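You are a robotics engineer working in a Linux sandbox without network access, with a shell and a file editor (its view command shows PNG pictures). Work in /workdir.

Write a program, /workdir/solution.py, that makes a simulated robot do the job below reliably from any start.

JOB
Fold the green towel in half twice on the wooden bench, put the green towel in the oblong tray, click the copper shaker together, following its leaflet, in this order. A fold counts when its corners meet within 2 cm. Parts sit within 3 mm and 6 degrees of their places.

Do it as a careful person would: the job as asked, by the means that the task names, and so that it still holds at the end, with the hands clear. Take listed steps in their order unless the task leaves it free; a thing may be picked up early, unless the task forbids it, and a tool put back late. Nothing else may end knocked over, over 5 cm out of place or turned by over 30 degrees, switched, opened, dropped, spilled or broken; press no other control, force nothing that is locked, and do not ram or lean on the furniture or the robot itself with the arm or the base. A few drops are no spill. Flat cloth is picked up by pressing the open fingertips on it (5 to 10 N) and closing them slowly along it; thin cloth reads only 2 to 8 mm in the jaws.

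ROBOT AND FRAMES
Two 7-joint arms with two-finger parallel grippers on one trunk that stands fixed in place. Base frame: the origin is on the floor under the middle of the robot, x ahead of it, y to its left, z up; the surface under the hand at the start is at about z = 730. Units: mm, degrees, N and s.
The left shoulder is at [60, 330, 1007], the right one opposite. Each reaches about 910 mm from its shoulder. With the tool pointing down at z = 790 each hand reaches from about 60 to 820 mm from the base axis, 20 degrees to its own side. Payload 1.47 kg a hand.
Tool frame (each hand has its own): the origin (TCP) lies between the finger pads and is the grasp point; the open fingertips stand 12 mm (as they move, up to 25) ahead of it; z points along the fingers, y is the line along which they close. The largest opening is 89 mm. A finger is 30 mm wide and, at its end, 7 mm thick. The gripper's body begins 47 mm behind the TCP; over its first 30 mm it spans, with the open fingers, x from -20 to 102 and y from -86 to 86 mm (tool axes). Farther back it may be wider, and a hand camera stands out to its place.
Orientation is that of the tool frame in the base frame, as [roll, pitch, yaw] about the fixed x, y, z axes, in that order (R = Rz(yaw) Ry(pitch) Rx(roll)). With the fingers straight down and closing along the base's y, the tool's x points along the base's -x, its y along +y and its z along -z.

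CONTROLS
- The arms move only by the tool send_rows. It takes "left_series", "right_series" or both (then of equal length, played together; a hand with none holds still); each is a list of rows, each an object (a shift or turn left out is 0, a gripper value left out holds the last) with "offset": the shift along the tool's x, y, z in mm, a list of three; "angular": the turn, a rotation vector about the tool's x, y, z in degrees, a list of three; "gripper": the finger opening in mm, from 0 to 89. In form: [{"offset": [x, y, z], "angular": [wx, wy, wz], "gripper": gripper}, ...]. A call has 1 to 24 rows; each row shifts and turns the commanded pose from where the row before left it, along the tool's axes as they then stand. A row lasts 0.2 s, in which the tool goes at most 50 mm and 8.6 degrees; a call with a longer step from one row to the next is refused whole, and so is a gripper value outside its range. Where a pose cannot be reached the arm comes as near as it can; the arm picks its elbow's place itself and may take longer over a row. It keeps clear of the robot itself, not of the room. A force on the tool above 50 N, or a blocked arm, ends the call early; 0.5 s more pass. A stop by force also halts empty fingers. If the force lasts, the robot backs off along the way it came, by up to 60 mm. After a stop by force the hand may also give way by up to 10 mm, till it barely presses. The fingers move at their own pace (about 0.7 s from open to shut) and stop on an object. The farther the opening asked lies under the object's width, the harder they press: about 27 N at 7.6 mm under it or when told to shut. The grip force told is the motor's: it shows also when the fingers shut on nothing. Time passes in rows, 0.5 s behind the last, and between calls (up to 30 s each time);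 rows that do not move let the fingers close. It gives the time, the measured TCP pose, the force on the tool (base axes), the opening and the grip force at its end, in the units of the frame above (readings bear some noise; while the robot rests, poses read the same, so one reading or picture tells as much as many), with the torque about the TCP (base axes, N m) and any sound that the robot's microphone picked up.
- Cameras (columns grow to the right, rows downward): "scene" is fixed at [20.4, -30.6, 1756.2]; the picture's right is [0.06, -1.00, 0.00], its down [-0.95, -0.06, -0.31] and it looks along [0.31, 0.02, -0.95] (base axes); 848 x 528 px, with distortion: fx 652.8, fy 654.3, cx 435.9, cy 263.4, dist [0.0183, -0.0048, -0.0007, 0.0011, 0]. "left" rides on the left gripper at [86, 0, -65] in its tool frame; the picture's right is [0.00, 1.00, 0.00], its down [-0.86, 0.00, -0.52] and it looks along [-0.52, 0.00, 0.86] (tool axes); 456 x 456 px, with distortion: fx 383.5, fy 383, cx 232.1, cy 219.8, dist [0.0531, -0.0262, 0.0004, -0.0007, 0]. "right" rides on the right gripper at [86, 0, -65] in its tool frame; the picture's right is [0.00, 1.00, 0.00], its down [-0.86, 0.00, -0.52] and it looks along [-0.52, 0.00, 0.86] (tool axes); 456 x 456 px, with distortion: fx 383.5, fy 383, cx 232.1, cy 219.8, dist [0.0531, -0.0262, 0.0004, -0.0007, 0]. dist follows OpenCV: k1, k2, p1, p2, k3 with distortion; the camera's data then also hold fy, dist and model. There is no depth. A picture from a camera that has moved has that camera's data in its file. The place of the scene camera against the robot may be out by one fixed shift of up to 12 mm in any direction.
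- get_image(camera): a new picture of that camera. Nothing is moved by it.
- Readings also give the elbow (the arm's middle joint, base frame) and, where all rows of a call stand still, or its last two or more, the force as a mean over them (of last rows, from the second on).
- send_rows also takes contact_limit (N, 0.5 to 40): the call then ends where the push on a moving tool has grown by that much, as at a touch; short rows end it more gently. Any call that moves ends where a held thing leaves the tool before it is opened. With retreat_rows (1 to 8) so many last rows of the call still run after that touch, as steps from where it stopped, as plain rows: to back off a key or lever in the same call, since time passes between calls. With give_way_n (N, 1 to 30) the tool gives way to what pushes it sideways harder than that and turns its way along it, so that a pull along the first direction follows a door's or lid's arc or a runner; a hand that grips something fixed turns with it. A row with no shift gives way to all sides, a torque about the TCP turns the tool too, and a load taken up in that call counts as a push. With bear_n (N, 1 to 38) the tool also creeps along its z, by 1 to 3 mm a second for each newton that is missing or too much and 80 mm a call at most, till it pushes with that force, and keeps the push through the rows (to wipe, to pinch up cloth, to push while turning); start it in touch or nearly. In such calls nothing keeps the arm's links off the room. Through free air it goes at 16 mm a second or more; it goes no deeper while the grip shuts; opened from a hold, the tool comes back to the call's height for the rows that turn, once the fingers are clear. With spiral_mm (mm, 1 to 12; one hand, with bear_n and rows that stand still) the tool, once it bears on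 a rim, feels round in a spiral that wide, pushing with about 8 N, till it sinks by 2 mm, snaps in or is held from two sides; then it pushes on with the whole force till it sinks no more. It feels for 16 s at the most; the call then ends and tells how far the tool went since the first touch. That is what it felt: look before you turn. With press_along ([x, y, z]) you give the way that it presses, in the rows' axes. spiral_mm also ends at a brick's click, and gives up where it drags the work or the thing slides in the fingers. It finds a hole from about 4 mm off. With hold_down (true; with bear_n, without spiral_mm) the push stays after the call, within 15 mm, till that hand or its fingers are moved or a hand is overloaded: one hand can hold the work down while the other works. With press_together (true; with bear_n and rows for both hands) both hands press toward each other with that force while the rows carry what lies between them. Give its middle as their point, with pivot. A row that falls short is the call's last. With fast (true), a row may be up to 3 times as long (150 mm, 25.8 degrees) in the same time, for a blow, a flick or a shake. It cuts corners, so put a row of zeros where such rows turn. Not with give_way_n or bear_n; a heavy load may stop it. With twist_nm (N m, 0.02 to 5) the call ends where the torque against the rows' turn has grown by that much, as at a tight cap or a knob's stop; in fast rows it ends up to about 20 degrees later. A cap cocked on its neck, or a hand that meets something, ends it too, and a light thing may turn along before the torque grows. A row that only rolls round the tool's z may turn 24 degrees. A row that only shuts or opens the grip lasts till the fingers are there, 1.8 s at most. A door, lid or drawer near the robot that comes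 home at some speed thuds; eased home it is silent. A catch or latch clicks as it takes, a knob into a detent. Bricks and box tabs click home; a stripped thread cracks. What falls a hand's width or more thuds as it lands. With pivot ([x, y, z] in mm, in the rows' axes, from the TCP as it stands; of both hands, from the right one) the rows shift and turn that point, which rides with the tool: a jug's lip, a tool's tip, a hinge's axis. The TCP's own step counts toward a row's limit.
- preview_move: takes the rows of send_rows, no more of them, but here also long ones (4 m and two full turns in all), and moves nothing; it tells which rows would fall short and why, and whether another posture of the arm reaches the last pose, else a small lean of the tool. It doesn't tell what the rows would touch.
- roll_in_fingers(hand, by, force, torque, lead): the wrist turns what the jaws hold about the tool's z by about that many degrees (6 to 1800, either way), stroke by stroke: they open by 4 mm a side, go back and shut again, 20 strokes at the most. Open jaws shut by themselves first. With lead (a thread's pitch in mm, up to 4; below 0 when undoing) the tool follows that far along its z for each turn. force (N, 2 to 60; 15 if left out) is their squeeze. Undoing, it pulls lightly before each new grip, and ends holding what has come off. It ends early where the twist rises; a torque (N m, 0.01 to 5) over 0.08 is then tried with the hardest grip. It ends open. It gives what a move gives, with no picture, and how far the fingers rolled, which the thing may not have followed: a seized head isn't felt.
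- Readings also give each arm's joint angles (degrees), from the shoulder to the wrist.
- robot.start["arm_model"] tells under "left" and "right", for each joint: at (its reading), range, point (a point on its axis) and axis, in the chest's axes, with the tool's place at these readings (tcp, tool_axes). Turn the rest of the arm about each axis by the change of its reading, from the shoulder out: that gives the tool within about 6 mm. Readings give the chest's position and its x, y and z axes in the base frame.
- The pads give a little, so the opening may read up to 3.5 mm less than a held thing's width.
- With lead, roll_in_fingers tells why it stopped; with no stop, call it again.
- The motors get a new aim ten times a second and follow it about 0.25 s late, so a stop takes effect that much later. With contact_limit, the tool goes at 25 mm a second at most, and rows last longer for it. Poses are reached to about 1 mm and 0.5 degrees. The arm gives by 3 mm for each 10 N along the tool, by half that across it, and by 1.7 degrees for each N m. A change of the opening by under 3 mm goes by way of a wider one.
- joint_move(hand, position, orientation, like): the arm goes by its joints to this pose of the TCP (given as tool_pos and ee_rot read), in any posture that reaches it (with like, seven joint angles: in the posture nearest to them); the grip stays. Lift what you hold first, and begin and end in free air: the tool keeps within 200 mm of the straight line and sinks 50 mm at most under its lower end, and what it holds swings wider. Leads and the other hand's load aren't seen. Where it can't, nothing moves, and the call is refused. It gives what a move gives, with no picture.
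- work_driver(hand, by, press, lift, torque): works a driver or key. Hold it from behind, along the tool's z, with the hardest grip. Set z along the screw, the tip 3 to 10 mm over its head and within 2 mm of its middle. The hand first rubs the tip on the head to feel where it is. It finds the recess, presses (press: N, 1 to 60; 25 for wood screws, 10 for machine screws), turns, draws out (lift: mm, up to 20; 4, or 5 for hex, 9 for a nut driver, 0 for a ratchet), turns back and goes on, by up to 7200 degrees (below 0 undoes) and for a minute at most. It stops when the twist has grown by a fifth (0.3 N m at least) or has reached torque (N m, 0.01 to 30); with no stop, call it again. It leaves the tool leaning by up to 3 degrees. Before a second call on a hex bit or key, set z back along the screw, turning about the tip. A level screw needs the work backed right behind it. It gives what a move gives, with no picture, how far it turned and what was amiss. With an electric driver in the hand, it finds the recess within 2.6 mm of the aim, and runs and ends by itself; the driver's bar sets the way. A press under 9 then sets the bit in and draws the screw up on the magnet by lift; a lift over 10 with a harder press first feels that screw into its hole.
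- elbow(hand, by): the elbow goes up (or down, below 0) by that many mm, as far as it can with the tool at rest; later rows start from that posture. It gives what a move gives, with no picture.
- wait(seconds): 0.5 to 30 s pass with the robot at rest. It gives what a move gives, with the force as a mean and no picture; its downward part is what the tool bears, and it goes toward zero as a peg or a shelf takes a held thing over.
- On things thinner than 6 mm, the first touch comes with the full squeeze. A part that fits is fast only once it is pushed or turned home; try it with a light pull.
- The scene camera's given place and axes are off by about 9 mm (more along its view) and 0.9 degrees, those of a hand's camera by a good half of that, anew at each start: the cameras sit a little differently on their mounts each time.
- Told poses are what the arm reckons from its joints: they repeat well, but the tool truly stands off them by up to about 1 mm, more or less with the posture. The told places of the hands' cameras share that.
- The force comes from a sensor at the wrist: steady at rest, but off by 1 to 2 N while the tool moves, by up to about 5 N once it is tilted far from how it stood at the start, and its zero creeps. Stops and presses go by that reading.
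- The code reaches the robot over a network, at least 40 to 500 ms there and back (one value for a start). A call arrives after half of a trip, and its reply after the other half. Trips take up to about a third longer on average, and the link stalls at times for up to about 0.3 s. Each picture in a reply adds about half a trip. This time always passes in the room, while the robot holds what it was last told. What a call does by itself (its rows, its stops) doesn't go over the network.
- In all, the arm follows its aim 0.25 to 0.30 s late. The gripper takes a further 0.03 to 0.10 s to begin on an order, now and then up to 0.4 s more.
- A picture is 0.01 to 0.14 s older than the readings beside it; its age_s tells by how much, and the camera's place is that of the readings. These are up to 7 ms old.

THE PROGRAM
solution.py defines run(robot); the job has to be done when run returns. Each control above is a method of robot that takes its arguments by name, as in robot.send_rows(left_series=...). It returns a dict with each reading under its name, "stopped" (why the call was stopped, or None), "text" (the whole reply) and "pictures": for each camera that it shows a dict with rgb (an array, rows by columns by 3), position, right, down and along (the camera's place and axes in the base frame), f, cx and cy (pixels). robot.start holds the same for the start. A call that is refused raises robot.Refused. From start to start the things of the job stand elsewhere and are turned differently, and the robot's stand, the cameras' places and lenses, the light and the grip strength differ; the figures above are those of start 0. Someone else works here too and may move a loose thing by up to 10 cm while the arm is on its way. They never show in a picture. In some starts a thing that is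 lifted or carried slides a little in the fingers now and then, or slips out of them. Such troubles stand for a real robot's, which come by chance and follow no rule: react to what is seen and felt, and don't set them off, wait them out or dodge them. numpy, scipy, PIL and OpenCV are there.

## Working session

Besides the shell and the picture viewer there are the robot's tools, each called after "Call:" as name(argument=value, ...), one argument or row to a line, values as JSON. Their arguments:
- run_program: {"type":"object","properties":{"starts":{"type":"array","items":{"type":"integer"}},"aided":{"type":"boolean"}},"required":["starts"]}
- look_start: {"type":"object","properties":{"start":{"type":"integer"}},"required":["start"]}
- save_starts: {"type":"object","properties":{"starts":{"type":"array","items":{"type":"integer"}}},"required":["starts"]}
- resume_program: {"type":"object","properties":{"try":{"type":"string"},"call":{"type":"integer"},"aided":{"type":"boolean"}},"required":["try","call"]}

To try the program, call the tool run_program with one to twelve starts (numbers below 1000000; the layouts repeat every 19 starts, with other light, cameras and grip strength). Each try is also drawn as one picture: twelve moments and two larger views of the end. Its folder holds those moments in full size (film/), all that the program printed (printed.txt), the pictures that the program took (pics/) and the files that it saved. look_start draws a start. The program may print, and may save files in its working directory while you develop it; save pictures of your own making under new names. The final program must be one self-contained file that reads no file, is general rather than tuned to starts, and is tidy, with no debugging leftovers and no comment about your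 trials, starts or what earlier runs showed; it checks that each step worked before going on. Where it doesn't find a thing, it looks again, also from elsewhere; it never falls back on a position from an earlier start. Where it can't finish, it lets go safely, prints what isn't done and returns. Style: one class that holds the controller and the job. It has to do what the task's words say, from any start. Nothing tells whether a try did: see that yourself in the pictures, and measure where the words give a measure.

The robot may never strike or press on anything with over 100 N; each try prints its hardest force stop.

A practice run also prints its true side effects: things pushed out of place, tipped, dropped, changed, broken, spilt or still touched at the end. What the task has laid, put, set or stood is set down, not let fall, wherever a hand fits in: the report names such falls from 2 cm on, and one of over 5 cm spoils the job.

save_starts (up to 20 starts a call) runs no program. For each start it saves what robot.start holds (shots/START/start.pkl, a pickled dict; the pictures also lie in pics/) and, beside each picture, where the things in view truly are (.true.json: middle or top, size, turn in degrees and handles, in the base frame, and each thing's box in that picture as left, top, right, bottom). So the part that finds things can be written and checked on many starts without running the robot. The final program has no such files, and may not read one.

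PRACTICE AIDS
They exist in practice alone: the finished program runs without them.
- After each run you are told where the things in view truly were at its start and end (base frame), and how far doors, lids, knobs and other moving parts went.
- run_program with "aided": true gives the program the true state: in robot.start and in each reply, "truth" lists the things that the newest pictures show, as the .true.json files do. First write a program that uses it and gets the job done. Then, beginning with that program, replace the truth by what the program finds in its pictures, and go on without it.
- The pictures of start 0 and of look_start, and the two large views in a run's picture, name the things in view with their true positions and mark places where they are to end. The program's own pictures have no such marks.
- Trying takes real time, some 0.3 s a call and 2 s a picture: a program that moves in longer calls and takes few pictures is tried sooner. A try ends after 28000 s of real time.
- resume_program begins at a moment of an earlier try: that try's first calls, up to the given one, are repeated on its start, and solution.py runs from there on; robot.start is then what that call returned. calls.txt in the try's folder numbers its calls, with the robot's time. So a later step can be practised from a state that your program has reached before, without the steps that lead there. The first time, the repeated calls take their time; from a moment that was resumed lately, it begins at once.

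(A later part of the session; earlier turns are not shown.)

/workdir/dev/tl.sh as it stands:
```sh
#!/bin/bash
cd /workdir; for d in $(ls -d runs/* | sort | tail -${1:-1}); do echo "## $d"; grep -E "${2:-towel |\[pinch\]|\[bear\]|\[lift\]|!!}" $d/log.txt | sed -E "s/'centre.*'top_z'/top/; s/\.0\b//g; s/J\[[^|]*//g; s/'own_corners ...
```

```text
truly, at the start (base frame, mm): green towel middle [455.0, 29.0, 731.0], its own corners [[613.0, 244.0, 731.0], [312.0, 247.0, 731.0], [304.0, -176.0, 731.0], [604.0, -179.0, 732.0]], 100% lying open; wooden bench top [549.0, -251.0, 730.0], turned 90.0 degrees; shaker boot middle [462.0, -243.0, 739.0], turned 174.0 degrees; shaker tin middle [525.0, -385.0, 774.0], turned 73.0 degrees; strainer middle [342.0, -294.0, 737.0], turned 156.0 degrees; shaker dome middle [570.0, -266.0, 751.0], turned 119.0 degrees; shaker cap middle [361.0, -215.0, 739.0], turned -96.0 degrees; shaker leaflet middle [737.0, -161.0, 863.0], turned -89.0 degrees; blue box inner wall middle [428.0, -451.0, 731.0], turned to 0.0 degrees (shut 90.0, open 0.0); blue box wall top middle [428.0, -478.0, 731.0], turned to -0.0 degrees (shut 90.0, open 0.0); blue box front wall middle [428.0, -505.0, 731.0], turned to -0.0 degrees (shut 90.0, open 0.0); blue box left front ear middle [544.0, -504.0, 731.0], turned to -0.0 degrees (shut 90.0, open 0.0); brandy middle [612.0, -430.0, 739.0], turned -90.0 degrees; curacao middle [612.0, -535.0, 739.0], turned -90.0 degrees; blue box right front ear middle [313.0, -504.0, 731.0], turned to -0.0 degrees (shut 90.0, open 0.0); blue box middle [428.0, -616.0, 731.0], turned -180.0 degrees
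truly, at the end (base frame, mm): green towel middle [427.0, 356.0, 743.0], its own corners [[507.0, 431.0, 735.0], [495.0, 409.0, 735.0], [526.0, 435.0, 741.0], [545.0, 402.0, 746.0]], 25% lying open; wooden bench top [549.0, -251.0, 730.0], turned 90.0 degrees; tray top [427.0, 360.0, 734.0], turned -93.0 degrees; shaker boot middle [462.0, -243.0, 739.0], turned 174.0 degrees; shaker tin middle [525.0, -385.0, 774.0], turned 73.0 degrees; strainer middle [342.0, -294.0, 737.0], turned 156.0 degrees; shaker dome middle [570.0, -266.0, 751.0], turned 119.0 degrees; shaker cap middle [361.0, -215.0, 739.0], turned -96.0 degrees; oblong tray middle [427.0, 360.0, 740.0], turned -93.0 degrees; ring handle middle [405.0, 580.0, 760.0], turned 90.0 degrees; yellow shot cup middle [570.0, 580.0, 758.0], turned 90.0 degrees; blue box right front ear middle [313.0, -504.0, 731.0], turned to -0.0 degrees (shut 90.0, open 0.0); blue box wall top middle [428.0, -478.0, 731.0], turned to -0.0 degrees (shut 90.0, open 0.0); blue box inner wall middle [428.0, -451.0, 731.0], turned to 0.0 degrees (shut 90.0, open 0.0); blue box front wall middle [428.0, -505.0, 731.0], turned to -0.0 degrees (shut 90.0, open 0.0); blue box right side middle [313.0, -616.0, 731.0], turned to 0.0 degrees (shut 90.0, open 0.0)
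truly, parts that move: blue box inner wall turns from 90 (shut) to 0 (open) degrees: 0 at the start, 0 to 0 on the way, 0 at the end; blue box wall top turns from 90 (shut) to 0 (open) degrees: -0 at the start, -0 to -0 on the way, -0 at the end; blue box front wall turns from 90 (shut) to 0 (open) degrees: -0 at the start, -0 to -0 on the way, -0 at the end; blue box left front ear turns from 90 (shut) to 0 (open) degrees: -0 at the start, -0 to -0 on the way, -0 at the end; blue box right front ear turns from 90 (shut) to 0 (open) degrees: -0 at the start, -0 to -0 on the way, -0 at the end; blue box left side turns from 90 (shut) to 0 (open) degrees: 0 at the start, 0 to 0 on the way, 0 at the end; blue box right side turns from 90 (shut) to 0 (open) degrees: 0 at the start, 0 to 0 on the way, 0 at the end; blue box right back ear turns from 90 (shut) to 0 (open) degrees: 0 at the start, 0 to 0 on the way, 0 at the end

start 5: the program ran to its end; ended at 229 s after 104 calls; force stops 0; side effects: none; picture: runs/019_start5/film.png
truly, at the start (base frame, mm): green towel middle [517.0, 37.0, 731.0], its own corners [[670.0, 255.0, 731.0], [370.0, 252.0, 731.0], [370.0, -171.0, 731.0], [670.0, -168.0, 732.0]], 100% lying open; wooden bench top [599.0, -251.0, 730.0], turned 90.0 degrees; tray top [504.0, 363.0, 734.0], turned -89.0 degrees; shaker boot middle [503.0, -258.0, 739.0], turned 57.0 degrees; shaker tin middle [540.0, -371.0, 774.0], turned 102.0 degrees; strainer middle [405.0, -259.0, 737.0], turned -152.0 degrees; shaker dome middle [603.0, -280.0, 751.0], turned 75.0 degrees; shaker cap middle [369.0, -358.0, 739.0], turned -136.0 degrees; blue box inner wall middle [478.0, -451.0, 731.0], turned to 0.0 degrees (shut 90.0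, open 0.0); blue box wall top middle [478.0, -478.0, 731.0], turned to -0.0 degrees (shut 90.0, open 0.0); blue box right front ear middle [363.0, -504.0, 731.0], turned to -0.0 degrees (shut 90.0, open 0.0); blue box front wall middle [478.0, -505.0, 731.0], turned to -0.0 degrees (shut 90.0, open 0.0); blue box left front ear middle [594.0, -504.0, 731.0], turned to -0.0 degrees (shut 90.0, open 0.0); blue box right side middle [363.0, -616.0, 731.0], turned to 0.0 degrees (shut 90.0, open 0.0); blue box middle [478.0, -616.0, 731.0], turned -180.0 degrees; brandy middle [662.0, -429.0, 739.0], turned -90.0 degrees
truly, at the end (base frame, mm): green towel middle [519.0, 369.0, 743.0], its own corners [[587.0, 460.0, 744.0], [575.0, 460.0, 735.0], [596.0, 451.0, 746.0], [610.0, 455.0, 741.0]], 25% lying open; wooden bench top [599.0, -251.0, 730.0], turned 90.0 degrees; tray top [504.0, 363.0, 734.0], turned -89.0 degrees; shaker boot middle [503.0, -258.0, 739.0], turned 57.0 degrees; shaker tin middle [540.0, -371.0, 774.0], turned 102.0 degrees; strainer middle [405.0, -259.0, 737.0], turned -152.0 degrees; shaker dome middle [603.0, -280.0, 751.0], turned 75.0 degrees; shaker cap middle [369.0, -358.0, 739.0], turned -136.0 degrees; oblong tray middle [504.0, 363.0, 740.0], turned -89.0 degrees; green shot cup middle [540.0, 580.0, 758.0], turned 90.0 degrees; ring handle middle [455.0, 580.0, 760.0], turned 90.0 degrees; blue shot cup middle [540.0, 655.0, 758.0], turned 90.0 degrees; blue box right front ear middle [363.0, -504.0, 731.0], turned to -0.0 degrees (shut 90.0, open 0.0); cover ring middle [455.0, 655.0, 736.0], turned 90.0 degrees; blue box right side middle [363.0, -616.0, 731.0], turned to 0.0 degrees (shut 90.0, open 0.0); blue box wall top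 middle [478.0, -478.0, 731.0], turned to -0.0 degrees (shut 90.0, open 0.0)
truly, parts that move: blue box inner wall turns from 90 (shut) to 0 (open) degrees: 0 at the start, 0 to 0 on the way, 0 at the end; blue box wall top turns from 90 (shut) to 0 (open) degrees: -0 at the start, -0 to -0 on the way, -0 at the end; blue box right front ear turns from 90 (shut) to 0 (open) degrees: -0 at the start, -0 to -0 on the way, -0 at the end; blue box front wall turns from 90 (shut) to 0 (open) degrees: -0 at the start, -0 to -0 on the way, -0 at the end; blue box left front ear turns from 90 (shut) to 0 (open) degrees: -0 at the start, -0 to -0 on the way, -0 at the end; blue box right side turns from 90 (shut) to 0 (open) degrees: 0 at the start, 0 to 0 on the way, 0 at the end

start 6: the program ran to its end; ended at 118 s after 49 calls; force stops 0; side effects: none; picture: runs/019_start6/film.png
truly, at the start (base frame, mm): green towel middle [421.0, 38.0, 731.0], its own corners [[579.0, 252.0, 731.0], [279.0, 256.0, 731.0], [270.0, -167.0, 731.0], [569.0, -170.0, 732.0]], 100% lying open; wooden bench top [499.0, -251.0, 730.0], turned 90.0 degrees; tray top [390.0, 373.0, 734.0], turned -92.0 degrees; shaker boot middle [387.0, -353.0, 739.0], turned 180.0 degrees; shaker tin middle [287.0, -370.0, 774.0], turned 55.0 degrees; strainer middle [227.0, -257.0, 737.0], turned 58.0 degrees; shaker dome middle [480.0, -324.0, 751.0], turned -130.0 degrees; shaker cap middle [328.0, -254.0, 739.0], turned 73.0 degrees; blue box inner wall middle [378.0, -451.0, 731.0], turned to 0.0 degrees (shut 90.0, open 0.0); blue box wall top middle [378.0, -478.0, 731.0], turned to -0.0 degrees (shut 90.0, open 0.0); blue box front wall middle [378.0, -505.0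, 731.0], turned to -0.0 degrees (shut 90.0, open 0.0); blue box right front ear middle [263.0, -504.0, 731.0], turned to -0.0 degrees (shut 90.0, open 0.0); blue box left front ear middle [494.0, -504.0, 731.0], turned to -0.0 degrees (shut 90.0, open 0.0); brandy middle [562.0, -430.0, 739.0], turned -90.0 degrees; blue box middle [378.0, -616.0, 731.0], turned -180.0 degrees; curacao middle [562.0, -535.0, 739.0], turned -90.0 degrees
truly, at the end (base frame, mm): green towel middle [299.0, 201.0, 740.0], its own corners [[259.0, 255.0, 733.0], [270.0, 260.0, 731.0], [188.0, 198.0, 735.0], [184.0, 202.0, 739.0]], 25% lying open; wooden bench top [499.0, -251.0, 730.0], turned 90.0 degrees; tray top [390.0, 373.0, 734.0], turned -92.0 degrees; shaker boot middle [387.0, -353.0, 739.0], turned 180.0 degrees; shaker tin middle [287.0, -370.0, 774.0], turned 55.0 degrees; strainer middle [227.0, -257.0, 737.0], turned 58.0 degrees; shaker dome middle [480.0, -324.0, 751.0], turned -130.0 degrees; shaker cap middle [328.0, -254.0, 739.0], turned 73.0 degrees; oblong tray middle [390.0, 373.0, 740.0], turned -92.0 degrees; blue box right front ear middle [263.0, -504.0, 731.0], turned to -0.0 degrees (shut 90.0, open 0.0); blue box wall top middle [378.0, -478.0, 731.0], turned to -0.0 degrees (shut 90.0, open 0.0); blue box inner wall middle [378.0, -451.0, 731.0], turned to 0.0 degrees (shut 90.0, open 0.0); blue box front wall middle [378.0, -505.0, 731.0], turned to -0.0 degrees (shut 90.0, open 0.0); blue box right side middle [263.0, -616.0, 731.0], turned to 0.0 degrees (shut 90.0, open 0.0); blue box middle [378.0, -616.0, 731.0], turned -180.0 degrees; blue box left front ear middle [494.0, -504.0, 731.0], turned to -0.0 degrees (shut 90.0, open 0.0)
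truly, parts that move: blue box inner wall turns from 90 (shut) to 0 (open) degrees: 0 at the start, 0 to 0 on the way, 0 at the end; blue box wall top turns from 90 (shut) to 0 (open) degrees: -0 at the start, -0 to -0 on the way, -0 at the end; blue box front wall turns from 90 (shut) to 0 (open) degrees: -0 at the start, -0 to -0 on the way, -0 at the end; blue box right front ear turns from 90 (shut) to 0 (open) degrees: -0 at the start, -0 to -0 on the way, -0 at the end; blue box left front ear turns from 90 (shut) to 0 (open) degrees: -0 at the start, -0 to -0 on the way, -0 at the end; blue box right side turns from 90 (shut) to 0 (open) degrees: 0 at the start, 0 to 0 on the way, 0 at the end; blue box left side turns from 90 (shut) to 0 (open) degrees: 0 at the start, 0 to 0 on the way, 0 at the end

start 7: the program ran to its end; ended at 225 s after 104 calls; force stops 0; side effects: none; picture: runs/019_start7/film.png
truly, at the start (base frame, mm): green towel middle [520.0, 128.0, 731.0], its own corners [[692.0, 332.0, 731.0], [393.0, 355.0, 731.0], [356.0, -66.0, 731.0], [654.0, -89.0, 732.0]], 100% lying open; wooden bench top [599.0, -151.0, 730.0], turned 90.0 degrees; shaker boot middle [495.0, -143.0, 739.0], turned -98.0 degrees; shaker tin middle [571.0, -295.0, 774.0], turned -179.0 degrees; strainer middle [394.0, -156.0, 737.0], turned -144.0 degrees; shaker dome middle [632.0, -202.0, 751.0], turned 68.0 degrees; shaker cap middle [486.0, -279.0, 739.0], turned -117.0 degrees; blue box inner wall middle [478.0, -351.0, 731.0], turned to 0.0 degrees (shut 90.0, open 0.0); blue box wall top middle [478.0, -378.0, 731.0], turned to -0.0 degrees (shut 90.0, open 0.0); blue box front wall middle [478.0, -405.0, 731.0], turned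 to -0.0 degrees (shut 90.0, open 0.0); blue box right front ear middle [363.0, -404.0, 731.0], turned to -0.0 degrees (shut 90.0, open 0.0); shaker leaflet middle [802.0, -70.0, 863.0], turned -90.0 degrees; blue box left front ear middle [594.0, -404.0, 731.0], turned to -0.0 degrees (shut 90.0, open 0.0); brandy middle [662.0, -329.0, 739.0], turned -90.0 degrees; oblong tray middle [474.0, 460.0, 740.0], turned -91.0 degrees; blue box middle [478.0, -516.0, 731.0], turned -180.0 degrees
truly, at the end (base frame, mm): green towel middle [479.0, 461.0, 740.0], its own corners [[389.0, 388.0, 737.0], [390.0, 399.0, 735.0], [386.0, 382.0, 738.0], [368.0, 401.0, 737.0]], 26% lying open; wooden bench top [599.0, -151.0, 730.0], turned 90.0 degrees; tray top [474.0, 460.0, 734.0], turned -91.0 degrees; shaker boot middle [495.0, -143.0, 739.0], turned -98.0 degrees; shaker tin middle [571.0, -295.0, 774.0], turned -179.0 degrees; strainer middle [394.0, -156.0, 737.0], turned -144.0 degrees; shaker dome middle [632.0, -202.0, 751.0], turned 68.0 degrees; shaker cap middle [486.0, -279.0, 739.0], turned -117.0 degrees; oblong tray middle [474.0, 460.0, 740.0], turned -91.0 degrees; green shot cup middle [540.0, 680.0, 758.0], turned 90.0 degrees; blue box right side middle [363.0, -516.0, 731.0], turned to 0.0 degrees (shut 90.0, open 0.0); blue box right front ear middle [363.0, -404.0, 731.0], turned to -0.0 degrees (shut 90.0, open 0.0); yellow shot cup middle [620.0, 680.0, 758.0], turned 90.0 degrees; blue box right back ear middle [363.0, -626.0, 731.0], turned to 0.0 degrees (shut 90.0, open 0.0); blue box middle [478.0, -516.0, 731.0], turned -180.0 degrees; blue box front wall middle [478.0, -405.0, 731.0], turned to -0.0 degrees (shut 90.0, open 0.0)
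truly, parts that move: blue box inner wall turns from 90 (shut) to 0 (open) degrees: 0 at the start, 0 to 0 on the way, 0 at the end; blue box wall top turns from 90 (shut) to 0 (open) degrees: -0 at the start, -0 to -0 on the way, -0 at the end; blue box front wall turns from 90 (shut) to 0 (open) degrees: -0 at the start, -0 to -0 on the way, -0 at the end; blue box right front ear turns from 90 (shut) to 0 (open) degrees: -0 at the start, -0 to -0 on the way, -0 at the end; blue box left front ear turns from 90 (shut) to 0 (open) degrees: -0 at the start, -0 to -0 on the way, -0 at the end; blue box right side turns from 90 (shut) to 0 (open) degrees: 0 at the start, 0 to 0 on the way, 0 at the end; blue box right back ear turns from 90 (shut) to 0 (open) degrees: 0 at the start, 0 to 0 on the way, 0 at the end; blue box back wall turns from 90 (shut) to 0 (open) degrees: -0 at the start, -0 to -0 on the way, -0 at the end

start 9: the program ran to its end; ended at 104 s after 50 calls; force stops 0; side effects: none; picture: runs/019_start9/film.png
truly, at the start (base frame, mm): green towel middle [534.0, 84.0, 731.0], its own corners [[697.0, 295.0, 731.0], [397.0, 305.0, 731.0], [378.0, -117.0, 731.0], [678.0, -127.0, 732.0]], 100% lying open; wooden bench top [649.0, -201.0, 730.0], turned 90.0 degrees; tray top [559.0, 409.0, 734.0], turned -90.0 degrees; shaker boot middle [574.0, -214.0, 739.0], turned 88.0 degrees; shaker tin middle [545.0, -310.0, 774.0], turned -145.0 degrees; strainer middle [430.0, -239.0, 737.0], turned 93.0 degrees; shaker dome middle [692.0, -240.0, 751.0], turned 143.0 degrees; shaker cap middle [414.0, -318.0, 739.0], turned 138.0 degrees; blue box inner wall middle [528.0, -401.0, 731.0], turned to 0.0 degrees (shut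 90.0, open 0.0); blue box wall top middle [528.0, -428.0, 731.0], turned to -0.0 degrees (shut 90.0, open 0.0); blue box right front ear middle [413.0, -454.0, 731.0], turned to -0.0 degrees (shut 90.0, open 0.0); blue box front wall middle [528.0, -455.0, 731.0], turned to -0.0 degrees (shut 90.0, open 0.0); blue box left front ear middle [644.0, -454.0, 731.0], turned to -0.0 degrees (shut 90.0, open 0.0); brandy middle [712.0, -379.0, 739.0], turned -90.0 degrees; blue box right side middle [413.0, -566.0, 731.0], turned to 0.0 degrees (shut 90.0, open 0.0); blue box middle [528.0, -566.0, 731.0], turned -180.0 degrees
truly, at the end (base frame, mm): green towel middle [426.0, 251.0, 740.0], its own corners [[382.0, 309.0, 732.0], [389.0, 310.0, 731.0], [334.0, 250.0, 704.0], [322.0, 293.0, 700.0]], 23% lying open; wooden bench top [649.0, -201.0, 730.0], turned 90.0 degrees; tray top [559.0, 409.0, 734.0], turned -90.0 degrees; shaker boot middle [574.0, -214.0, 739.0], turned 88.0 degrees; shaker tin middle [545.0, -310.0, 774.0], turned -145.0 degrees; strainer middle [430.0, -239.0, 737.0], turned 93.0 degrees; shaker dome middle [692.0, -240.0, 751.0], turned 143.0 degrees; shaker cap middle [414.0, -318.0, 739.0], turned 138.0 degrees; oblong tray middle [559.0, 409.0, 740.0], turned -90.0 degrees; blue box right front ear middle [413.0, -454.0, 731.0], turned to -0.0 degrees (shut 90.0, open 0.0); blue box right side middle [413.0, -566.0, 731.0], turned to 0.0 degrees (shut 90.0, open 0.0); blue box front wall middle [528.0, -455.0, 731.0], turned to -0.0 degrees (shut 90.0, open 0.0); blue box wall top middle [528.0, -428.0, 731.0], turned to -0.0 degrees (shut 90.0, open 0.0); blue box right back ear middle [413.0, -676.0, 731.0], turned to 0.0 degrees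 (shut 90.0, open 0.0); blue box inner wall middle [528.0, -401.0, 731.0], turned to 0.0 degrees (shut 90.0, open 0.0); blue box middle [528.0, -566.0, 731.0], turned -180.0 degrees
truly, parts that move: blue box inner wall turns from 90 (shut) to 0 (open) degrees: 0 at the start, 0 to 0 on the way, 0 at the end; blue box wall top turns from 90 (shut) to 0 (open) degrees: -0 at the start, -0 to -0 on the way, -0 at the end; blue box right front ear turns from 90 (shut) to 0 (open) degrees: -0 at the start, -0 to -0 on the way, -0 at the end; blue box front wall turns from 90 (shut) to 0 (open) degrees: -0 at the start, -0 to -0 on the way, -0 at the end; blue box left front ear turns from 90 (shut) to 0 (open) degrees: -0 at the start, -0 to -0 on the way, -0 at the end; blue box right side turns from 90 (shut) to 0 (open) degrees: 0 at the start, 0 to 0 on the way, 0 at the end; blue box right back ear turns from 90 (shut) to 0 (open) degrees: 0 at the start, 0 to 0 on the way, 0 at the end; blue box back wall turns from 90 (shut) to 0 (open) degrees: -0 at the start, -0 to -0 on the way, -0 at the end

start 10: the program ran to its end; ended at 110 s after 50 calls; force stops 0; side effects: none; picture: runs/019_start10/film.png
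truly, at the start (base frame, mm): green towel middle [451.0, 96.0, 731.0], its own corners [[603.0, 313.0, 731.0], [307.0, 310.0, 734.0], [302.0, -111.0, 731.0], [602.0, -110.0, 732.0]], 100% lying open; wooden bench top [549.0, -201.0, 730.0], turned 90.0 degrees; tray top [432.0, 408.0, 734.0], turned -91.0 degrees; shaker boot middle [479.0, -192.0, 739.0], turned -111.0 degrees; shaker tin middle [436.0, -315.0, 774.0], turned -77.0 degrees; strainer middle [346.0, -190.0, 737.0], turned 67.0 degrees; shaker dome middle [568.0, -259.0, 751.0], turned -180.0 degrees; shaker cap middle [281.0, -282.0, 739.0], turned -101.0 degrees; blue box inner wall middle [428.0, -401.0, 731.0], turned to 0.0 degrees (shut 90.0, open 0.0); blue box wall top middle [428.0, -428.0, 731.0], turned to -0.0 degrees (shut 90.0, open 0.0); blue box front wall middle [428.0, -455.0, 731.0], turned to -0.0 degrees (shut 90.0, open 0.0); blue box right front ear middle [313.0, -454.0, 731.0], turned to -0.0 degrees (shut 90.0, open 0.0); shaker leaflet middle [752.0, -120.0, 863.0], turned -90.0 degrees; brandy middle [612.0, -380.0, 739.0], turned -90.0 degrees; blue box left front ear middle [544.0, -454.0, 731.0], turned to -0.0 degrees (shut 90.0, open 0.0); oblong tray middle [432.0, 408.0, 740.0], turned -91.0 degrees
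truly, at the end (base frame, mm): green towel middle [375.0, 269.0, 745.0], its own corners [[325.0, 336.0, 757.0], [321.0, 348.0, 731.0], [266.0, 290.0, 732.0], [278.0, 283.0, 731.0]], 21% lying open; wooden bench top [549.0, -201.0, 730.0], turned 90.0 degrees; shaker boot middle [479.0, -192.0, 739.0], turned -111.0 degrees; shaker tin middle [436.0, -315.0, 774.0], turned -77.0 degrees; strainer middle [346.0, -190.0, 737.0], turned 67.0 degrees; shaker dome middle [568.0, -259.0, 751.0], turned -180.0 degrees; shaker cap middle [281.0, -282.0, 739.0], turned -101.0 degrees; oblong tray middle [341.0, 437.0, 741.0], turned -115.0 degrees; blue box right front ear middle [313.0, -454.0, 731.0], turned to -0.0 degrees (shut 90.0, open 0.0); blue box right side middle [313.0, -566.0, 731.0], turned to 0.0 degrees (shut 90.0, open 0.0); blue box front wall middle [428.0, -455.0, 731.0], turned to -0.0 degrees (shut 90.0, open 0.0); blue box wall top middle [428.0, -428.0, 731.0], turned to -0.0 degrees (shut 90.0, open 0.0); blue box inner wall middle [428.0, -401.0, 731.0], turned to 0.0 degrees (shut 90.0, open 0.0); blue box middle [428.0, -566.0, 731.0], turned -180.0 degrees; blue box right back ear middle [313.0, -676.0, 731.0], turned to 0.0 degrees (shut 90.0, open 0.0); blue box back wall middle [428.0, -677.0, 731.0], turned to -0.0 degrees (shut 90.0, open 0.0)
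truly, parts that move: blue box inner wall turns from 90 (shut) to 0 (open) degrees: 0 at the start, 0 to 0 on the way, 0 at the end; blue box wall top turns from 90 (shut) to 0 (open) degrees: -0 at the start, -0 to -0 on the way, -0 at the end; blue box front wall turns from 90 (shut) to 0 (open) degrees: -0 at the start, -0 to -0 on the way, -0 at the end; blue box right front ear turns from 90 (shut) to 0 (open) degrees: -0 at the start, -0 to -0 on the way, -0 at the end; blue box left front ear turns from 90 (shut) to 0 (open) degrees: -0 at the start, -0 to -0 on the way, -0 at the end; blue box right side turns from 90 (shut) to 0 (open) degrees: 0 at the start, 0 to 0 on the way, 0 at the end; blue box right back ear turns from 90 (shut) to 0 (open) degrees: 0 at the start, 0 to 0 on the way, 0 at the end; blue box back wall turns from 90 (shut) to 0 (open) degrees: -0 at the start, -0 to -0 on the way, -0 at the end

start 14: the program ran to its end; ended at 218 s after 103 calls; force stops 0; side effects: none; picture: runs/019_start14/film.png
truly, at the start (base frame, mm): green towel middle [457.0, 92.0, 731.0], its own corners [[616.0, 305.0, 731.0], [316.0, 311.0, 731.0], [305.0, -112.0, 731.0], [604.0, -117.0, 732.0]], 100% lying open; wooden bench top [549.0, -201.0, 730.0], turned 90.0 degrees; tray top [491.0, 415.0, 734.0], turned -89.0 degrees; shaker boot middle [418.0, -222.0, 739.0], turned -20.0 degrees; shaker tin middle [519.0, -294.0, 774.0], turned 166.0 degrees; strainer middle [425.0, -321.0, 737.0], turned 69.0 degrees; shaker dome middle [523.0, -195.0, 751.0], turned -98.0 degrees; shaker cap middle [303.0, -345.0, 739.0], turned -48.0 degrees; blue box inner wall middle [428.0, -401.0, 731.0], turned to 0.0 degrees (shut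 90.0, open 0.0); blue box wall top middle [428.0, -428.0, 731.0], turned to -0.0 degrees (shut 90.0, open 0.0); blue box front wall middle [428.0, -455.0, 731.0], turned to -0.0 degrees (shut 90.0, open 0.0); blue box right front ear middle [313.0, -454.0, 731.0], turned to -0.0 degrees (shut 90.0, open 0.0); blue box left front ear middle [544.0, -454.0, 731.0], turned to -0.0 degrees (shut 90.0, open 0.0); brandy middle [612.0, -380.0, 739.0], turned -90.0 degrees
truly, at the end (base frame, mm): green towel middle [501.0, 417.0, 742.0], its own corners [[426.0, 335.0, 748.0], [426.0, 358.0, 742.0], [408.0, 346.0, 735.0], [427.0, 366.0, 735.0]], 24% lying open; tray top [491.0, 415.0, 734.0], turned -89.0 degrees; shaker boot middle [418.0, -222.0, 739.0], turned -20.0 degrees; shaker tin middle [519.0, -294.0, 774.0], turned 166.0 degrees; strainer middle [425.0, -321.0, 737.0], turned 69.0 degrees; shaker dome middle [523.0, -195.0, 751.0], turned -98.0 degrees; shaker cap middle [303.0, -345.0, 739.0], turned -48.0 degrees; oblong tray middle [491.0, 415.0, 740.0], turned -89.0 degrees; green shot cup middle [490.0, 630.0, 758.0], turned 90.0 degrees; ring handle middle [405.0, 630.0, 760.0], turned 90.0 degrees; blue box right front ear middle [313.0, -454.0, 731.0], turned to -0.0 degrees (shut 90.0, open 0.0); blue box right side middle [313.0, -566.0, 731.0], turned to 0.0 degrees (shut 90.0, open 0.0); blue box front wall middle [428.0, -455.0, 731.0], turned to -0.0 degrees (shut 90.0, open 0.0); blue box wall top middle [428.0, -428.0, 731.0], turned to -0.0 degrees (shut 90.0, open 0.0); blue box inner wall middle [428.0, -401.0, 731.0], turned to 0.0 degrees (shut 90.0, open 0.0); blue box middle [428.0, -566.0, 731.0], turned -180.0 degrees
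truly, parts that move: blue box inner wall turns from 90 (shut) to 0 (open) degrees: 0 at the start, 0 to 0 on the way, 0 at the end; blue box wall top turns from 90 (shut) to 0 (open) degrees: -0 at the start, -0 to -0 on the way, -0 at the end; blue box front wall turns from 90 (shut) to 0 (open) degrees: -0 at the start, -0 to -0 on the way, -0 at the end; blue box right front ear turns from 90 (shut) to 0 (open) degrees: -0 at the start, -0 to -0 on the way, -0 at the end; blue box left front ear turns from 90 (shut) to 0 (open) degrees: -0 at the start, -0 to -0 on the way, -0 at the end; blue box right side turns from 90 (shut) to 0 (open) degrees: 0 at the start, 0 to 0 on the way, 0 at the end; blue box left side turns from 90 (shut) to 0 (open) degrees: 0 at the start, 0 to 0 on the way, 0 at the end

start 15: the program ran to its end; ended at 120 s after 50 calls; force stops 0; side effects: none; picture: runs/019_start15/film.png
truly, at the start (base frame, mm): green towel middle [585.0, 38.0, 731.0], its own corners [[743.0, 253.0, 731.0], [443.0, 256.0, 731.0], [434.0, -167.0, 731.0], [734.0, -170.0, 732.0]], 100% lying open; wooden bench top [649.0, -251.0, 730.0], turned 90.0 degrees; tray top [575.0, 367.0, 734.0], turned -90.0 degrees; shaker boot middle [668.0, -314.0, 739.0], turned 39.0 degrees; shaker tin middle [548.0, -342.0, 774.0], turned -168.0 degrees; strainer middle [408.0, -224.0, 737.0], turned 83.0 degrees; shaker dome middle [670.0, -219.0, 751.0], turned 97.0 degrees; shaker cap middle [475.0, -356.0, 739.0], turned -156.0 degrees; blue box inner wall middle [528.0, -451.0, 731.0], turned to 0.0 degrees (shut 90.0, open 0.0); blue box wall top middle [528.0, -478.0, 731.0], turned to -0.0 degrees (shut 90.0, open 0.0); blue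 box right front ear middle [413.0, -504.0, 731.0], turned to -0.0 degrees (shut 90.0, open 0.0); blue box front wall middle [528.0, -505.0, 731.0], turned to -0.0 degrees (shut 90.0, open 0.0); blue box left front ear middle [644.0, -504.0, 731.0], turned to -0.0 degrees (shut 90.0, open 0.0); brandy middle [712.0, -429.0, 739.0], turned -90.0 degrees; oblong tray middle [575.0, 367.0, 740.0], turned -90.0 degrees; blue box right side middle [413.0, -616.0, 731.0], turned to 0.0 degrees (shut 90.0, open 0.0)
truly, at the end (base frame, mm): green towel middle [483.0, 152.0, 741.0], its own corners [[434.0, 259.0, 738.0], [443.0, 255.0, 731.0], [433.0, 107.0, 745.0], [475.0, 272.0, 747.0]], 26% lying open; wooden bench top [649.0, -251.0, 730.0], turned 90.0 degrees; tray top [577.0, 371.0, 734.0], turned -91.0 degrees; shaker boot middle [668.0, -314.0, 739.0], turned 39.0 degrees; shaker tin middle [548.0, -342.0, 774.0], turned -168.0 degrees; strainer middle [408.0, -224.0, 737.0], turned 83.0 degrees; shaker dome middle [670.0, -219.0, 751.0], turned 97.0 degrees; shaker cap middle [475.0, -356.0, 739.0], turned -156.0 degrees; oblong tray middle [577.0, 371.0, 740.0], turned -91.0 degrees; blue box right front ear middle [413.0, -504.0, 731.0], turned to -0.0 degrees (shut 90.0, open 0.0); blue box right side middle [413.0, -616.0, 731.0], turned to 0.0 degrees (shut 90.0, open 0.0); blue box wall top middle [528.0, -478.0, 731.0], turned to -0.0 degrees (shut 90.0, open 0.0); blue box inner wall middle [528.0, -451.0, 731.0], turned to 0.0 degrees (shut 90.0, open 0.0); blue box front wall middle [528.0, -505.0, 731.0], turned to -0.0 degrees (shut 90.0, open 0.0); blue box middle [528.0, -616.0, 731.0], turned -180.0 degrees; blue box right back ear middle [413.0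, -726.0, 731.0], turned to 0.0 degrees (shut 90.0, open 0.0)
truly, parts that move: blue box inner wall turns from 90 (shut) to 0 (open) degrees: 0 at the start, 0 to 0 on the way, 0 at the end; blue box wall top turns from 90 (shut) to 0 (open) degrees: -0 at the start, -0 to -0 on the way, -0 at the end; blue box right front ear turns from 90 (shut) to 0 (open) degrees: -0 at the start, -0 to -0 on the way, -0 at the end; blue box front wall turns from 90 (shut) to 0 (open) degrees: -0 at the start, -0 to -0 on the way, -0 at the end; blue box left front ear turns from 90 (shut) to 0 (open) degrees: -0 at the start, -0 to -0 on the way, -0 at the end; blue box right side turns from 90 (shut) to 0 (open) degrees: 0 at the start, 0 to 0 on the way, 0 at the end; blue box right back ear turns from 90 (shut) to 0 (open) degrees: 0 at the start, 0 to 0 on the way, 0 at the end

start 16: the program ran to its end; ended at 119 s after 50 calls; force stops 0; side effects: none; picture: runs/019_start16/film.png
truly, at the start (base frame, mm): green towel middle [505.0, 129.0, 731.0], its own corners [[662.0, 344.0, 731.0], [362.0, 347.0, 731.0], [354.0, -76.0, 731.0], [654.0, -79.0, 732.0]], 100% lying open; wooden bench top [599.0, -151.0, 730.0], turned 90.0 degrees; shaker boot middle [472.0, -175.0, 739.0], turned 39.0 degrees; shaker tin middle [456.0, -278.0, 774.0], turned 164.0 degrees; strainer middle [360.0, -131.0, 737.0], turned -27.0 degrees; shaker dome middle [626.0, -163.0, 751.0], turned 150.0 degrees; shaker cap middle [634.0, -247.0, 739.0], turned -128.0 degrees; brandy middle [662.0, -329.0, 739.0], turned -90.0 degrees; blue box left front ear middle [594.0, -404.0, 731.0], turned to -0.0 degrees (shut 90.0, open 0.0); blue box inner wall middle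 [478.0, -351.0, 731.0], turned to 0.0 degrees (shut 90.0, open 0.0); blue box wall top middle [478.0, -378.0, 731.0], turned to -0.0 degrees (shut 90.0, open 0.0); curacao middle [662.0, -434.0, 739.0], turned -90.0 degrees; blue box front wall middle [478.0, -405.0, 731.0], turned to -0.0 degrees (shut 90.0, open 0.0); shaker leaflet middle [799.0, -35.0, 863.0], turned -90.0 degrees; blue box left side middle [594.0, -516.0, 731.0], turned to 0.0 degrees (shut 90.0, open 0.0); blue box right front ear middle [363.0, -404.0, 731.0], turned to -0.0 degrees (shut 90.0, open 0.0)
truly, at the end (base frame, mm): green towel middle [408.0, 294.0, 742.0], its own corners [[356.0, 352.0, 732.0], [366.0, 360.0, 731.0], [315.0, 323.0, 731.0], [319.0, 316.0, 740.0]], 20% lying open; wooden bench top [599.0, -151.0, 730.0], turned 90.0 degrees; tray top [550.0, 451.0, 734.0], turned -90.0 degrees; shaker boot middle [472.0, -175.0, 739.0], turned 39.0 degrees; shaker tin middle [456.0, -278.0, 774.0], turned 164.0 degrees; strainer middle [360.0, -131.0, 737.0], turned -27.0 degrees; shaker dome middle [626.0, -163.0, 751.0], turned 150.0 degrees; shaker cap middle [634.0, -247.0, 739.0], turned -128.0 degrees; blue box right side middle [363.0, -516.0, 731.0], turned to 0.0 degrees (shut 90.0, open 0.0); blue box right front ear middle [363.0, -404.0, 731.0], turned to -0.0 degrees (shut 90.0, open 0.0); oblong tray middle [550.0, 451.0, 740.0], turned -90.0 degrees; blue box right back ear middle [363.0, -626.0, 731.0], turned to 0.0 degrees (shut 90.0, open 0.0); blue box middle [478.0, -516.0, 731.0], turned -180.0 degrees; blue box front wall middle [478.0, -405.0, 731.0], turned to -0.0 degrees (shut 90.0, open 0.0); blue box wall top middle [478.0, -378.0, 731.0], turned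 to -0.0 degrees (shut 90.0, open 0.0); blue box inner wall middle [478.0, -351.0, 731.0], turned to 0.0 degrees (shut 90.0, open 0.0)
truly, parts that move: blue box left front ear turns from 90 (shut) to 0 (open) degrees: -0 at the start, -0 to -0 on the way, -0 at the end; blue box inner wall turns from 90 (shut) to 0 (open) degrees: 0 at the start, 0 to 0 on the way, 0 at the end; blue box wall top turns from 90 (shut) to 0 (open) degrees: -0 at the start, -0 to -0 on the way, -0 at the end; blue box front wall turns from 90 (shut) to 0 (open) degrees: -0 at the start, -0 to -0 on the way, -0 at the end; blue box left side turns from 90 (shut) to 0 (open) degrees: 0 at the start, 0 to 0 on the way, 0 at the end; blue box right front ear turns from 90 (shut) to 0 (open) degrees: -0 at the start, -0 to -0 on the way, -0 at the end; blue box right side turns from 90 (shut) to 0 (open) degrees: 0 at the start, 0 to 0 on the way, 0 at the end; blue box right back ear turns from 90 (shut) to 0 (open) degrees: 0 at the start, 0 to 0 on the way, 0 at the end
```

```bash
cd /workdir; dev/tl.sh 12 "^[0-9]|towel (errs|FOLD|CYC|TRAY|lifted)|!!.*(stop|reach|short)|REFUSED"
```

```text
## runs/019_start0
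0 {}
  towel errs [[1,-1],[3,-1],[1,3],[1,1]]
  towel FOLD1 NL [255,241,731] FL-NL [-9,-4,9] NR-NL [2,-416,0] FR-NR [4,1,4] top 747 open 0.52 span 416 416
    !! stopped in row 10 (left hand): the held thing left the tool; the commanded pose is now the measured one
  towel FOLD2 NL [257,245,731] FL-NL [-10,-4,2] NR-NL [-4,-1,17] FR-NR [5,15,-5] top 766 open 0.26 span 23 21
  towel lifted w8.4 NL [286,61,916] FL-NL [-12,2,9] NR-NL [-10,10,33] FR-NR [8,-4,-9] top 968 open 0.08 span 36 14
  towel CYCLE1 NL [285,164,731] FL-NL [-14,13,0] NR-NL [5,34,0] FR-NR [15,13,6] top 766 open 0.25 span 51 51
  towel lifted w9.6 NL [276,70,922] FL-NL [-16,-1,13] NR-NL [5,5,24] FR-NR [24,0,-22] top 963 open 0.08 span 47 45
  towel TRAY NL [324,305,735] FL-NL [-11,-10,4] NR-NL [-38,13,5] FR-NR [14,8,-5] top 777 open 0.23 span 40 40
## runs/019_start1
1 {'in3': 55}
  towel errs [[0,-4],[1,-2],[-2,3],[0,-0]]
  towel FOLD1 NL [391,248,731] FL-NL [0,2,7] NR-NL [3,-418,0] FR-NR [1,5,9] top 745 open 0.53 span 420 420
  towel FOLD2 NL [389,254,731] FL-NL [0,2,2] NR-NL [6,7,17] FR-NR [1,10,-3] top 765 open 0.25 span 23 18
  towel lifted w7.7 NL [412,85,925] FL-NL [0,-5,6] NR-NL [12,8,14] FR-NR [6,9,-10] top 967 open 0.08 span 28 28
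  towel CYCLE1 NL [423,190,731] FL-NL [-8,2,0] NR-NL [-5,20,5] FR-NR [9,14,-1] top 770 open 0.25 span 34 34
  towel lifted w12.8 NL [415,92,933] FL-NL [1,-9,9] NR-NL [4,-1,24] FR-NR [22,7,-18] top 976 open 0.08 span 29 29
  towel TRAY NL [626,345,739] FL-NL [-155,-28,-1] NR-NL [-170,-35,-3] FR-NR [10,16,-1] top 776 open 0.23 span 174 174
## runs/019_start10
10 {'end': -1,'in3': 60,'D3': 65,'zw1': 16,'zw2': 18}
  towel errs [[2,-3],[2,1],[1,3],[-1,0]]
  towel FOLD1 NL [310,312,731] FL-NL [14,-13,25] NR-NL [-9,-419,0] FR-NR [11,6,8] top 759 open 0.52 span 419 419
  towel FOLD2 NL [321,348,731] FL-NL [6,-10,25] NR-NL [-22,-66,55] FR-NR [8,-5,3] top 802 open 0.25 span 93 72
## runs/019_start14
14 {'tilt3': 1,'F3': 14,'in2': 32}
  towel errs [[-2,-0],[-2,-4],[0,-0],[2,2]]
  towel FOLD1 NL [311,308,731] FL-NL [-17,-11,10] NR-NL [-4,-421,0] FR-NR [7,-3,2] top 747 open 0.52 span 424 424
  towel FOLD2 NL [314,311,731] FL-NL [-19,-9,0] NR-NL [-15,-4,17] FR-NR [6,24,-8] top 777 open 0.27 span 32 31
  towel lifted w6.8 NL [341,134,928] FL-NL [-16,5,5] NR-NL [-10,16,29] FR-NR [6,-6,-8] top 974 open 0.07 span 35 19
  towel CYCLE1 NL [350,246,731] FL-NL [-23,0,0] NR-NL [-23,8,1] FR-NR [4,15,1] top 771 open 0.26 span 30 30
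  towel lifted w7.1 NL [343,121,932] FL-NL [-20,6,9] NR-NL [-10,13,6] FR-NR [17,-2,-19] top 966 open 0.07 span 35 27
  towel TRAY NL [426,358,742] FL-NL [0,-23,6] NR-NL [-18,-12,-7] FR-NR [19,20,0] top 773 open 0.24 span 34 31
## runs/019_start15
15 {'in2': 44,'H2': 175}
  towel errs [[1,-2],[2,0],[-1,3],[-1,1]]
  towel FOLD1 NL [443,251,731] FL-NL [-9,2,10] NR-NL [-62,-410,0] FR-NR [68,21,5] top 750 open 0.5 span 416 415
  towel FOLD2 NL [443,255,731] FL-NL [-9,4,7] NR-NL [-10,-148,14] FR-NR [42,165,2] top 772 open 0.26 span 170 170
## runs/019_start16
16 {'D3': 72,'in3': 30,'D1': 44}
  towel errs [[-1,-2],[2,-4],[1,1],[0,1]]
  towel FOLD1 NL [361,348,731] FL-NL [-10,-13,4] NR-NL [-12,-421,0] FR-NR [20,-1,7] top 746 open 0.54 span 422 422
  towel FOLD2 NL [366,360,731] FL-NL [-11,-12,1] NR-NL [-19,-30,73] FR-NR [21,-6,6] top 810 open 0.24 span 87 36
## runs/019_start2
2 {'in3': 25,'in1': 70}
  towel errs [[-4,-1],[-2,-4],[1,-0],[2,3]]
  towel FOLD1 NL [351,239,731] FL-NL [-9,-6,9] NR-NL [0,-416,0] FR-NR [4,2,2] top 747 open 0.53 span 416 416
  towel FOLD2 NL [358,245,731] FL-NL [-10,-4,1] NR-NL [-12,-3,15] FR-NR [5,20,0] top 770 open 0.27 span 25 21
  towel lifted w7.2 NL [381,67,928] FL-NL [-11,-2,4] NR-NL [-10,2,48] FR-NR [2,-2,-25] top 976 open 0.1 span 49 11
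  towel CYCLE1 NL [391,136,738] FL-NL [-14,24,-7] NR-NL [-13,61,-3] FR-NR [9,7,-3] top 770 open 0.26 span 68 68
  towel lifted w7.2 NL [384,56,920] FL-NL [-19,3,15] NR-NL [-26,6,10] FR-NR [13,-2,-6] top 964 open 0.1 span 28 27
  towel TRAY NL [472,319,738] FL-NL [-12,-16,-1] NR-NL [-40,-17,-3] FR-NR [27,8,0] top 780 open 0.24 span 44 43
## runs/019_start4
4 {'end': -1,'in3': 75}
  towel errs [[-5,-2],[-2,-5],[2,-1],[-0,3]]
  towel FOLD1 NL [304,244,731] FL-NL [-15,-11,11] NR-NL [3,-421,0] FR-NR [7,-1,6] top 748 open 0.52 span 422 422
    !! stopped in row 10 (left hand): the held thing left the tool; the commanded pose is now the measured one
  towel FOLD2 NL [307,254,731] FL-NL [-18,-9,0] NR-NL [-17,-7,16] FR-NR [11,19,-3] top 771 open 0.27 span 27 24
  towel lifted w6.8 NL [345,136,784] FL-NL [-12,21,13] NR-NL [-26,35,20] FR-NR [32,-8,-25] top 972 open 0.08 span 48 44
  towel CYCLE1 NL [347,199,731] FL-NL [-19,4,0] NR-NL [-29,12,7] FR-NR [28,18,3] top 763 open 0.28 span 33 33
  towel lifted w7.2 NL [336,147,801] FL-NL [-15,23,2] NR-NL [-22,35,5] FR-NR [33,-6,-25] top 974 open 0.07 span 42 41
  towel TRAY NL [495,409,735] FL-NL [12,22,0] NR-NL [31,26,6] FR-NR [19,-33,5] top 762 open 0.25 span 52 50
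## runs/019_start5
5 {'end': -1,'in3': 50,'in1': 40}
  towel errs [[2,-2],[3,-0],[0,4],[-2,1]]
  towel FOLD1 NL [366,249,731] FL-NL [1,-2,12] NR-NL [7,-420,0] FR-NR [10,5,14] top 746 open 0.52 span 420 420
  towel FOLD2 NL [363,252,731] FL-NL [-3,-1,1] NR-NL [3,-1,14] FR-NR [1,11,1] top 768 open 0.27 span 19 13
  towel lifted w7.5 NL [342,153,814] FL-NL [10,14,0] NR-NL [31,20,0] FR-NR [-11,-1,-13] top 972 open 0.09 span 37 37
  towel CYCLE1 NL [348,184,731] FL-NL [4,4,6] NR-NL [18,6,12] FR-NR [-1,20,-6] top 757 open 0.28 span 32 31
  towel lifted w6.5 NL [352,121,802] FL-NL [-9,43,8] NR-NL [12,47,0] FR-NR [-12,-2,-11] top 969 open 0.09 span 49 49
  towel TRAY NL [575,460,735] FL-NL [12,0,9] NR-NL [21,-9,11] FR-NR [14,4,-5] top 771 open 0.25 span 36 35
## runs/019_start6
6 {'D3': 68,'D2': 40}
  towel errs [[-5,-1],[-3,-4],[1,1],[0,3]]
  towel FOLD1 NL [265,249,731] FL-NL [-12,-11,5] NR-NL [7,-419,0] FR-NR [8,1,2] top 749 open 0.52 span 419 419
  towel FOLD2 NL [270,260,731] FL-NL [-11,-7,2] NR-NL [-30,-47,74] FR-NR [9,4,4] top 809 open 0.26 span 93 56
## runs/019_start7
7 {'D3': 68,'in3': 55,'D2': 52}
  towel errs [[-4,-3],[-1,-4],[1,-1],[0,1]]
  towel FOLD1 NL [381,352,731] FL-NL [-9,-8,11] NR-NL [-23,-419,0] FR-NR [10,0,9] top 747 open 0.52 span 420 420
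  towel FOLD2 NL [381,350,731] FL-NL [-11,-7,1] NR-NL [-10,-3,11] FR-NR [10,6,7] top 776 open 0.27 span 23 15
  towel lifted w7.5 NL [415,184,933] FL-NL [-20,-3,11] NR-NL [-27,-44,13] FR-NR [25,52,-8] top 967 open 0.08 span 58 58
  towel CYCLE1 NL [409,284,731] FL-NL [-11,-2,2] NR-NL [-15,1,7] FR-NR [15,20,-1] top 765 open 0.26 span 26 25
  towel lifted w9.2 NL [406,163,943] FL-NL [-11,-4,4] NR-NL [-15,-9,14] FR-NR [24,28,-11] top 972 open 0.07 span 38 37
  towel TRAY NL [390,399,735] FL-NL [-1,-11,2] NR-NL [-4,-17,3] FR-NR [-18,19,-1] top 775 open 0.26 span 26 26
## runs/019_start9
9 {'in3': 70,'H2': 140}
  towel errs [[1,-3],[1,-2],[-0,0],[-0,-1]]
  towel FOLD1 NL [385,299,731] FL-NL [-6,-3,9] NR-NL [-3,-416,0] FR-NR [4,3,4] top 747 open 0.53 span 416 416
  towel FOLD2 NL [390,310,731] FL-NL [-8,-2,2] NR-NL [-25,-72,5] FR-NR [1,36,64] top 800 open 0.26 span 81 76
```

```bash
cd /workdir
for k in 0 1 7 16; do echo "# $k"; grep -E "towel |left the" runs/019_start$k/log.txt | grep -v -E "PIC|errs|\[[a-z_]+<" | head -19 | sed -E 's/, /,/g; s/  towel //; s/ open [0-9.]+ span.*//; s/(FL-NL|NR-NL|FR-NR|NL) //g' | cut -c1-90; done
```

```text
# 0
flat [262,247,731] [301,-3,0] [-8,-423,0] [300,-3,1] top 732
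over [255,243,731] [57,-1,2] [2,-418,0] [52,8,16] top 753
opened [255,243,731] [33,-6,33] [1,-418,0] [5,3,11] top 764
unrolled [255,243,731] [-8,-4,12] [1,-418,0] [4,2,8] top 748
FOLD1 [255,241,731] [-9,-4,9] [2,-416,0] [4,1,4] top 747
pinched2 w8.8 [255,241,731] [-9,-5,8] [16,-392,9] [4,1,-7] top 754
over [255,241,731] [-10,-4,5] [10,-65,9] [-1,-1,1] top 769
opened [255,241,731] [-10,-4,2] [-4,-40,20] [-3,-3,1] top 773
    !! stopped in row 10 (left hand): the held thing left the tool; the commanded pose is 
unrolled [256,245,731] [-10,-3,2] [-3,-2,18] [3,14,-3] top 765
FOLD2 [257,245,731] [-10,-4,2] [-4,-1,17] [5,15,-5] top 766
pinched w8.8 [289,125,732] [-9,5,9] [-10,9,31] [10,-1,-8] top 783
lifted w8.4 [286,61,916] [-12,2,9] [-10,10,33] [8,-4,-9] top 968
down [291,130,734] [-10,7,11] [-9,13,33] [8,-5,-9] top 786
open [298,169,731] [-27,-4,2] [-9,13,0] [13,8,12] top 776
up [297,169,731] [-24,-1,0] [-6,17,0] [13,8,12] top 775
iron ridge [285,164,731] [-14,13,0] [5,33,0] [15,13,8] top 766
CYCLE1 [285,164,731] [-14,13,0] [5,34,0] [15,13,6] top 766
pinched w10.8 [287,136,735] [-11,9,14] [5,5,24] [24,-1,-23] top 775
# 1
flat [390,253,731] [300,2,0] [0,-423,0] [300,4,1] top 732
over [388,242,731] [56,5,2] [6,-413,0] [53,12,16] top 752
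opened [389,247,731] [2,1,13] [5,-418,0] [3,7,12] top 747
unrolled [389,247,731] [1,2,11] [5,-418,0] [2,6,9] top 746
FOLD1 [391,248,731] [0,2,7] [3,-418,0] [1,5,9] top 745
pinched2 w8.3 [389,247,731] [0,1,8] [17,-388,7] [2,-1,-3] top 754
over [388,253,731] [0,0,5] [16,-62,11] [-4,7,16] top 767
opened [388,253,731] [0,0,6] [13,-58,13] [-8,14,13] top 773
unrolled [388,254,731] [0,2,1] [6,7,17] [1,10,-3] top 765
FOLD2 [389,254,731] [0,2,2] [6,7,17] [1,10,-3] top 765
pinched w8.0 [421,154,747] [0,-2,4] [15,8,10] [5,5,-15] top 785
lifted w7.7 [412,85,925] [0,-5,6] [12,8,14] [6,9,-10] top 967
down [416,156,749] [0,-4,5] [12,9,13] [6,8,-10] top 792
open [418,190,731] [-3,-3,2] [6,14,0] [9,13,0] top 775
up [418,191,731] [-3,-3,1] [5,14,1] [10,13,-1] top 771
iron ridge [423,190,731] [-8,2,0] [-5,19,8] [9,15,-3] top 770
CYCLE1 [423,190,731] [-8,2,0] [-5,20,5] [9,14,-1] top 770
pinched w13.6 [423,170,742] [-2,-12,11] [2,-5,25] [22,8,-20] top 782
lifted w12.8 [415,92,933] [1,-9,9] [4,-1,24] [22,7,-18] top 976
# 7
flat [393,355,731] [299,-23,0] [-37,-421,0] [298,-23,1] top 732
over [380,352,731] [62,-7,9] [-22,-419,0] [60,4,14] top 753
opened [380,352,731] [43,-15,33] [-22,-419,0] [11,0,11] top 764
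unrolled [380,352,731] [-9,-8,11] [-22,-419,0] [10,0,9] top 748
FOLD1 [381,352,731] [-9,-8,11] [-23,-419,0] [10,0,9] top 747
pinched2 w4.0 [379,345,731] [-9,-7,11] [-10,-380,0] [10,10,5] top 757
over [381,350,731] [-12,-7,1] [-8,-66,9] [13,7,5] top 770
opened [381,350,731] [-12,-7,1] [-10,-44,30] [7,2,0] top 773
unrolled [381,350,731] [-12,-7,1] [-9,-8,18] [8,8,-1] top 775
FOLD2 [381,350,731] [-11,-7,1] [-10,-3,11] [10,6,7] top 776
pinched w8.5 [421,254,734] [-17,0,18] [-24,-50,35] [24,59,-27] top 771
lifted w7.5 [415,184,933] [-20,-3,11] [-27,-44,13] [25,52,-8] top 967
down [421,258,739] [-17,-1,13] [-28,-46,18] [28,54,-14] top 773
open [408,283,731] [-11,-3,3] [-15,-4,5] [17,22,0] top 766
up [408,283,731] [-11,-3,3] [-16,-4,5] [18,23,-1] top 766
iron ridge [408,284,731] [-11,-2,2] [-15,-1,2] [14,20,6] top 765
CYCLE1 [409,284,731] [-11,-2,2] [-15,1,7] [15,20,-1] top 765
pinched w9.6 [409,237,740] [-12,-4,3] [-16,-10,17] [24,29,-15] top 769
lifted w9.2 [406,163,943] [-11,-4,4] [-15,-9,14] [24,28,-11] top 972
# 16
flat [362,347,731] [300,-3,0] [-8,-423,0] [300,-3,1] top 732
over [360,348,731] [59,-9,8] [-11,-422,0] [71,7,14] top 754
opened [360,348,731] [39,-17,34] [-11,-422,0] [21,1,10] top 765
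unrolled [360,348,731] [-9,-14,8] [-11,-422,0] [20,0,9] top 748
FOLD1 [361,348,731] [-10,-13,4] [-12,-421,0] [20,-1,7] top 746
pinched2 w4.5 [359,343,731] [-10,-13,4] [0,-390,2] [13,14,12] top 760
over [360,345,731] [-11,-13,1] [8,-61,10] [13,13,13] top 769
opened [360,345,731] [-10,-13,0] [7,-59,14] [12,24,12] top 772
unrolled [366,360,731] [-11,-12,2] [6,-4,78] [17,-13,2] top 811
FOLD2 [366,360,731] [-11,-12,1] [-19,-30,73] [21,-6,6] top 810
```

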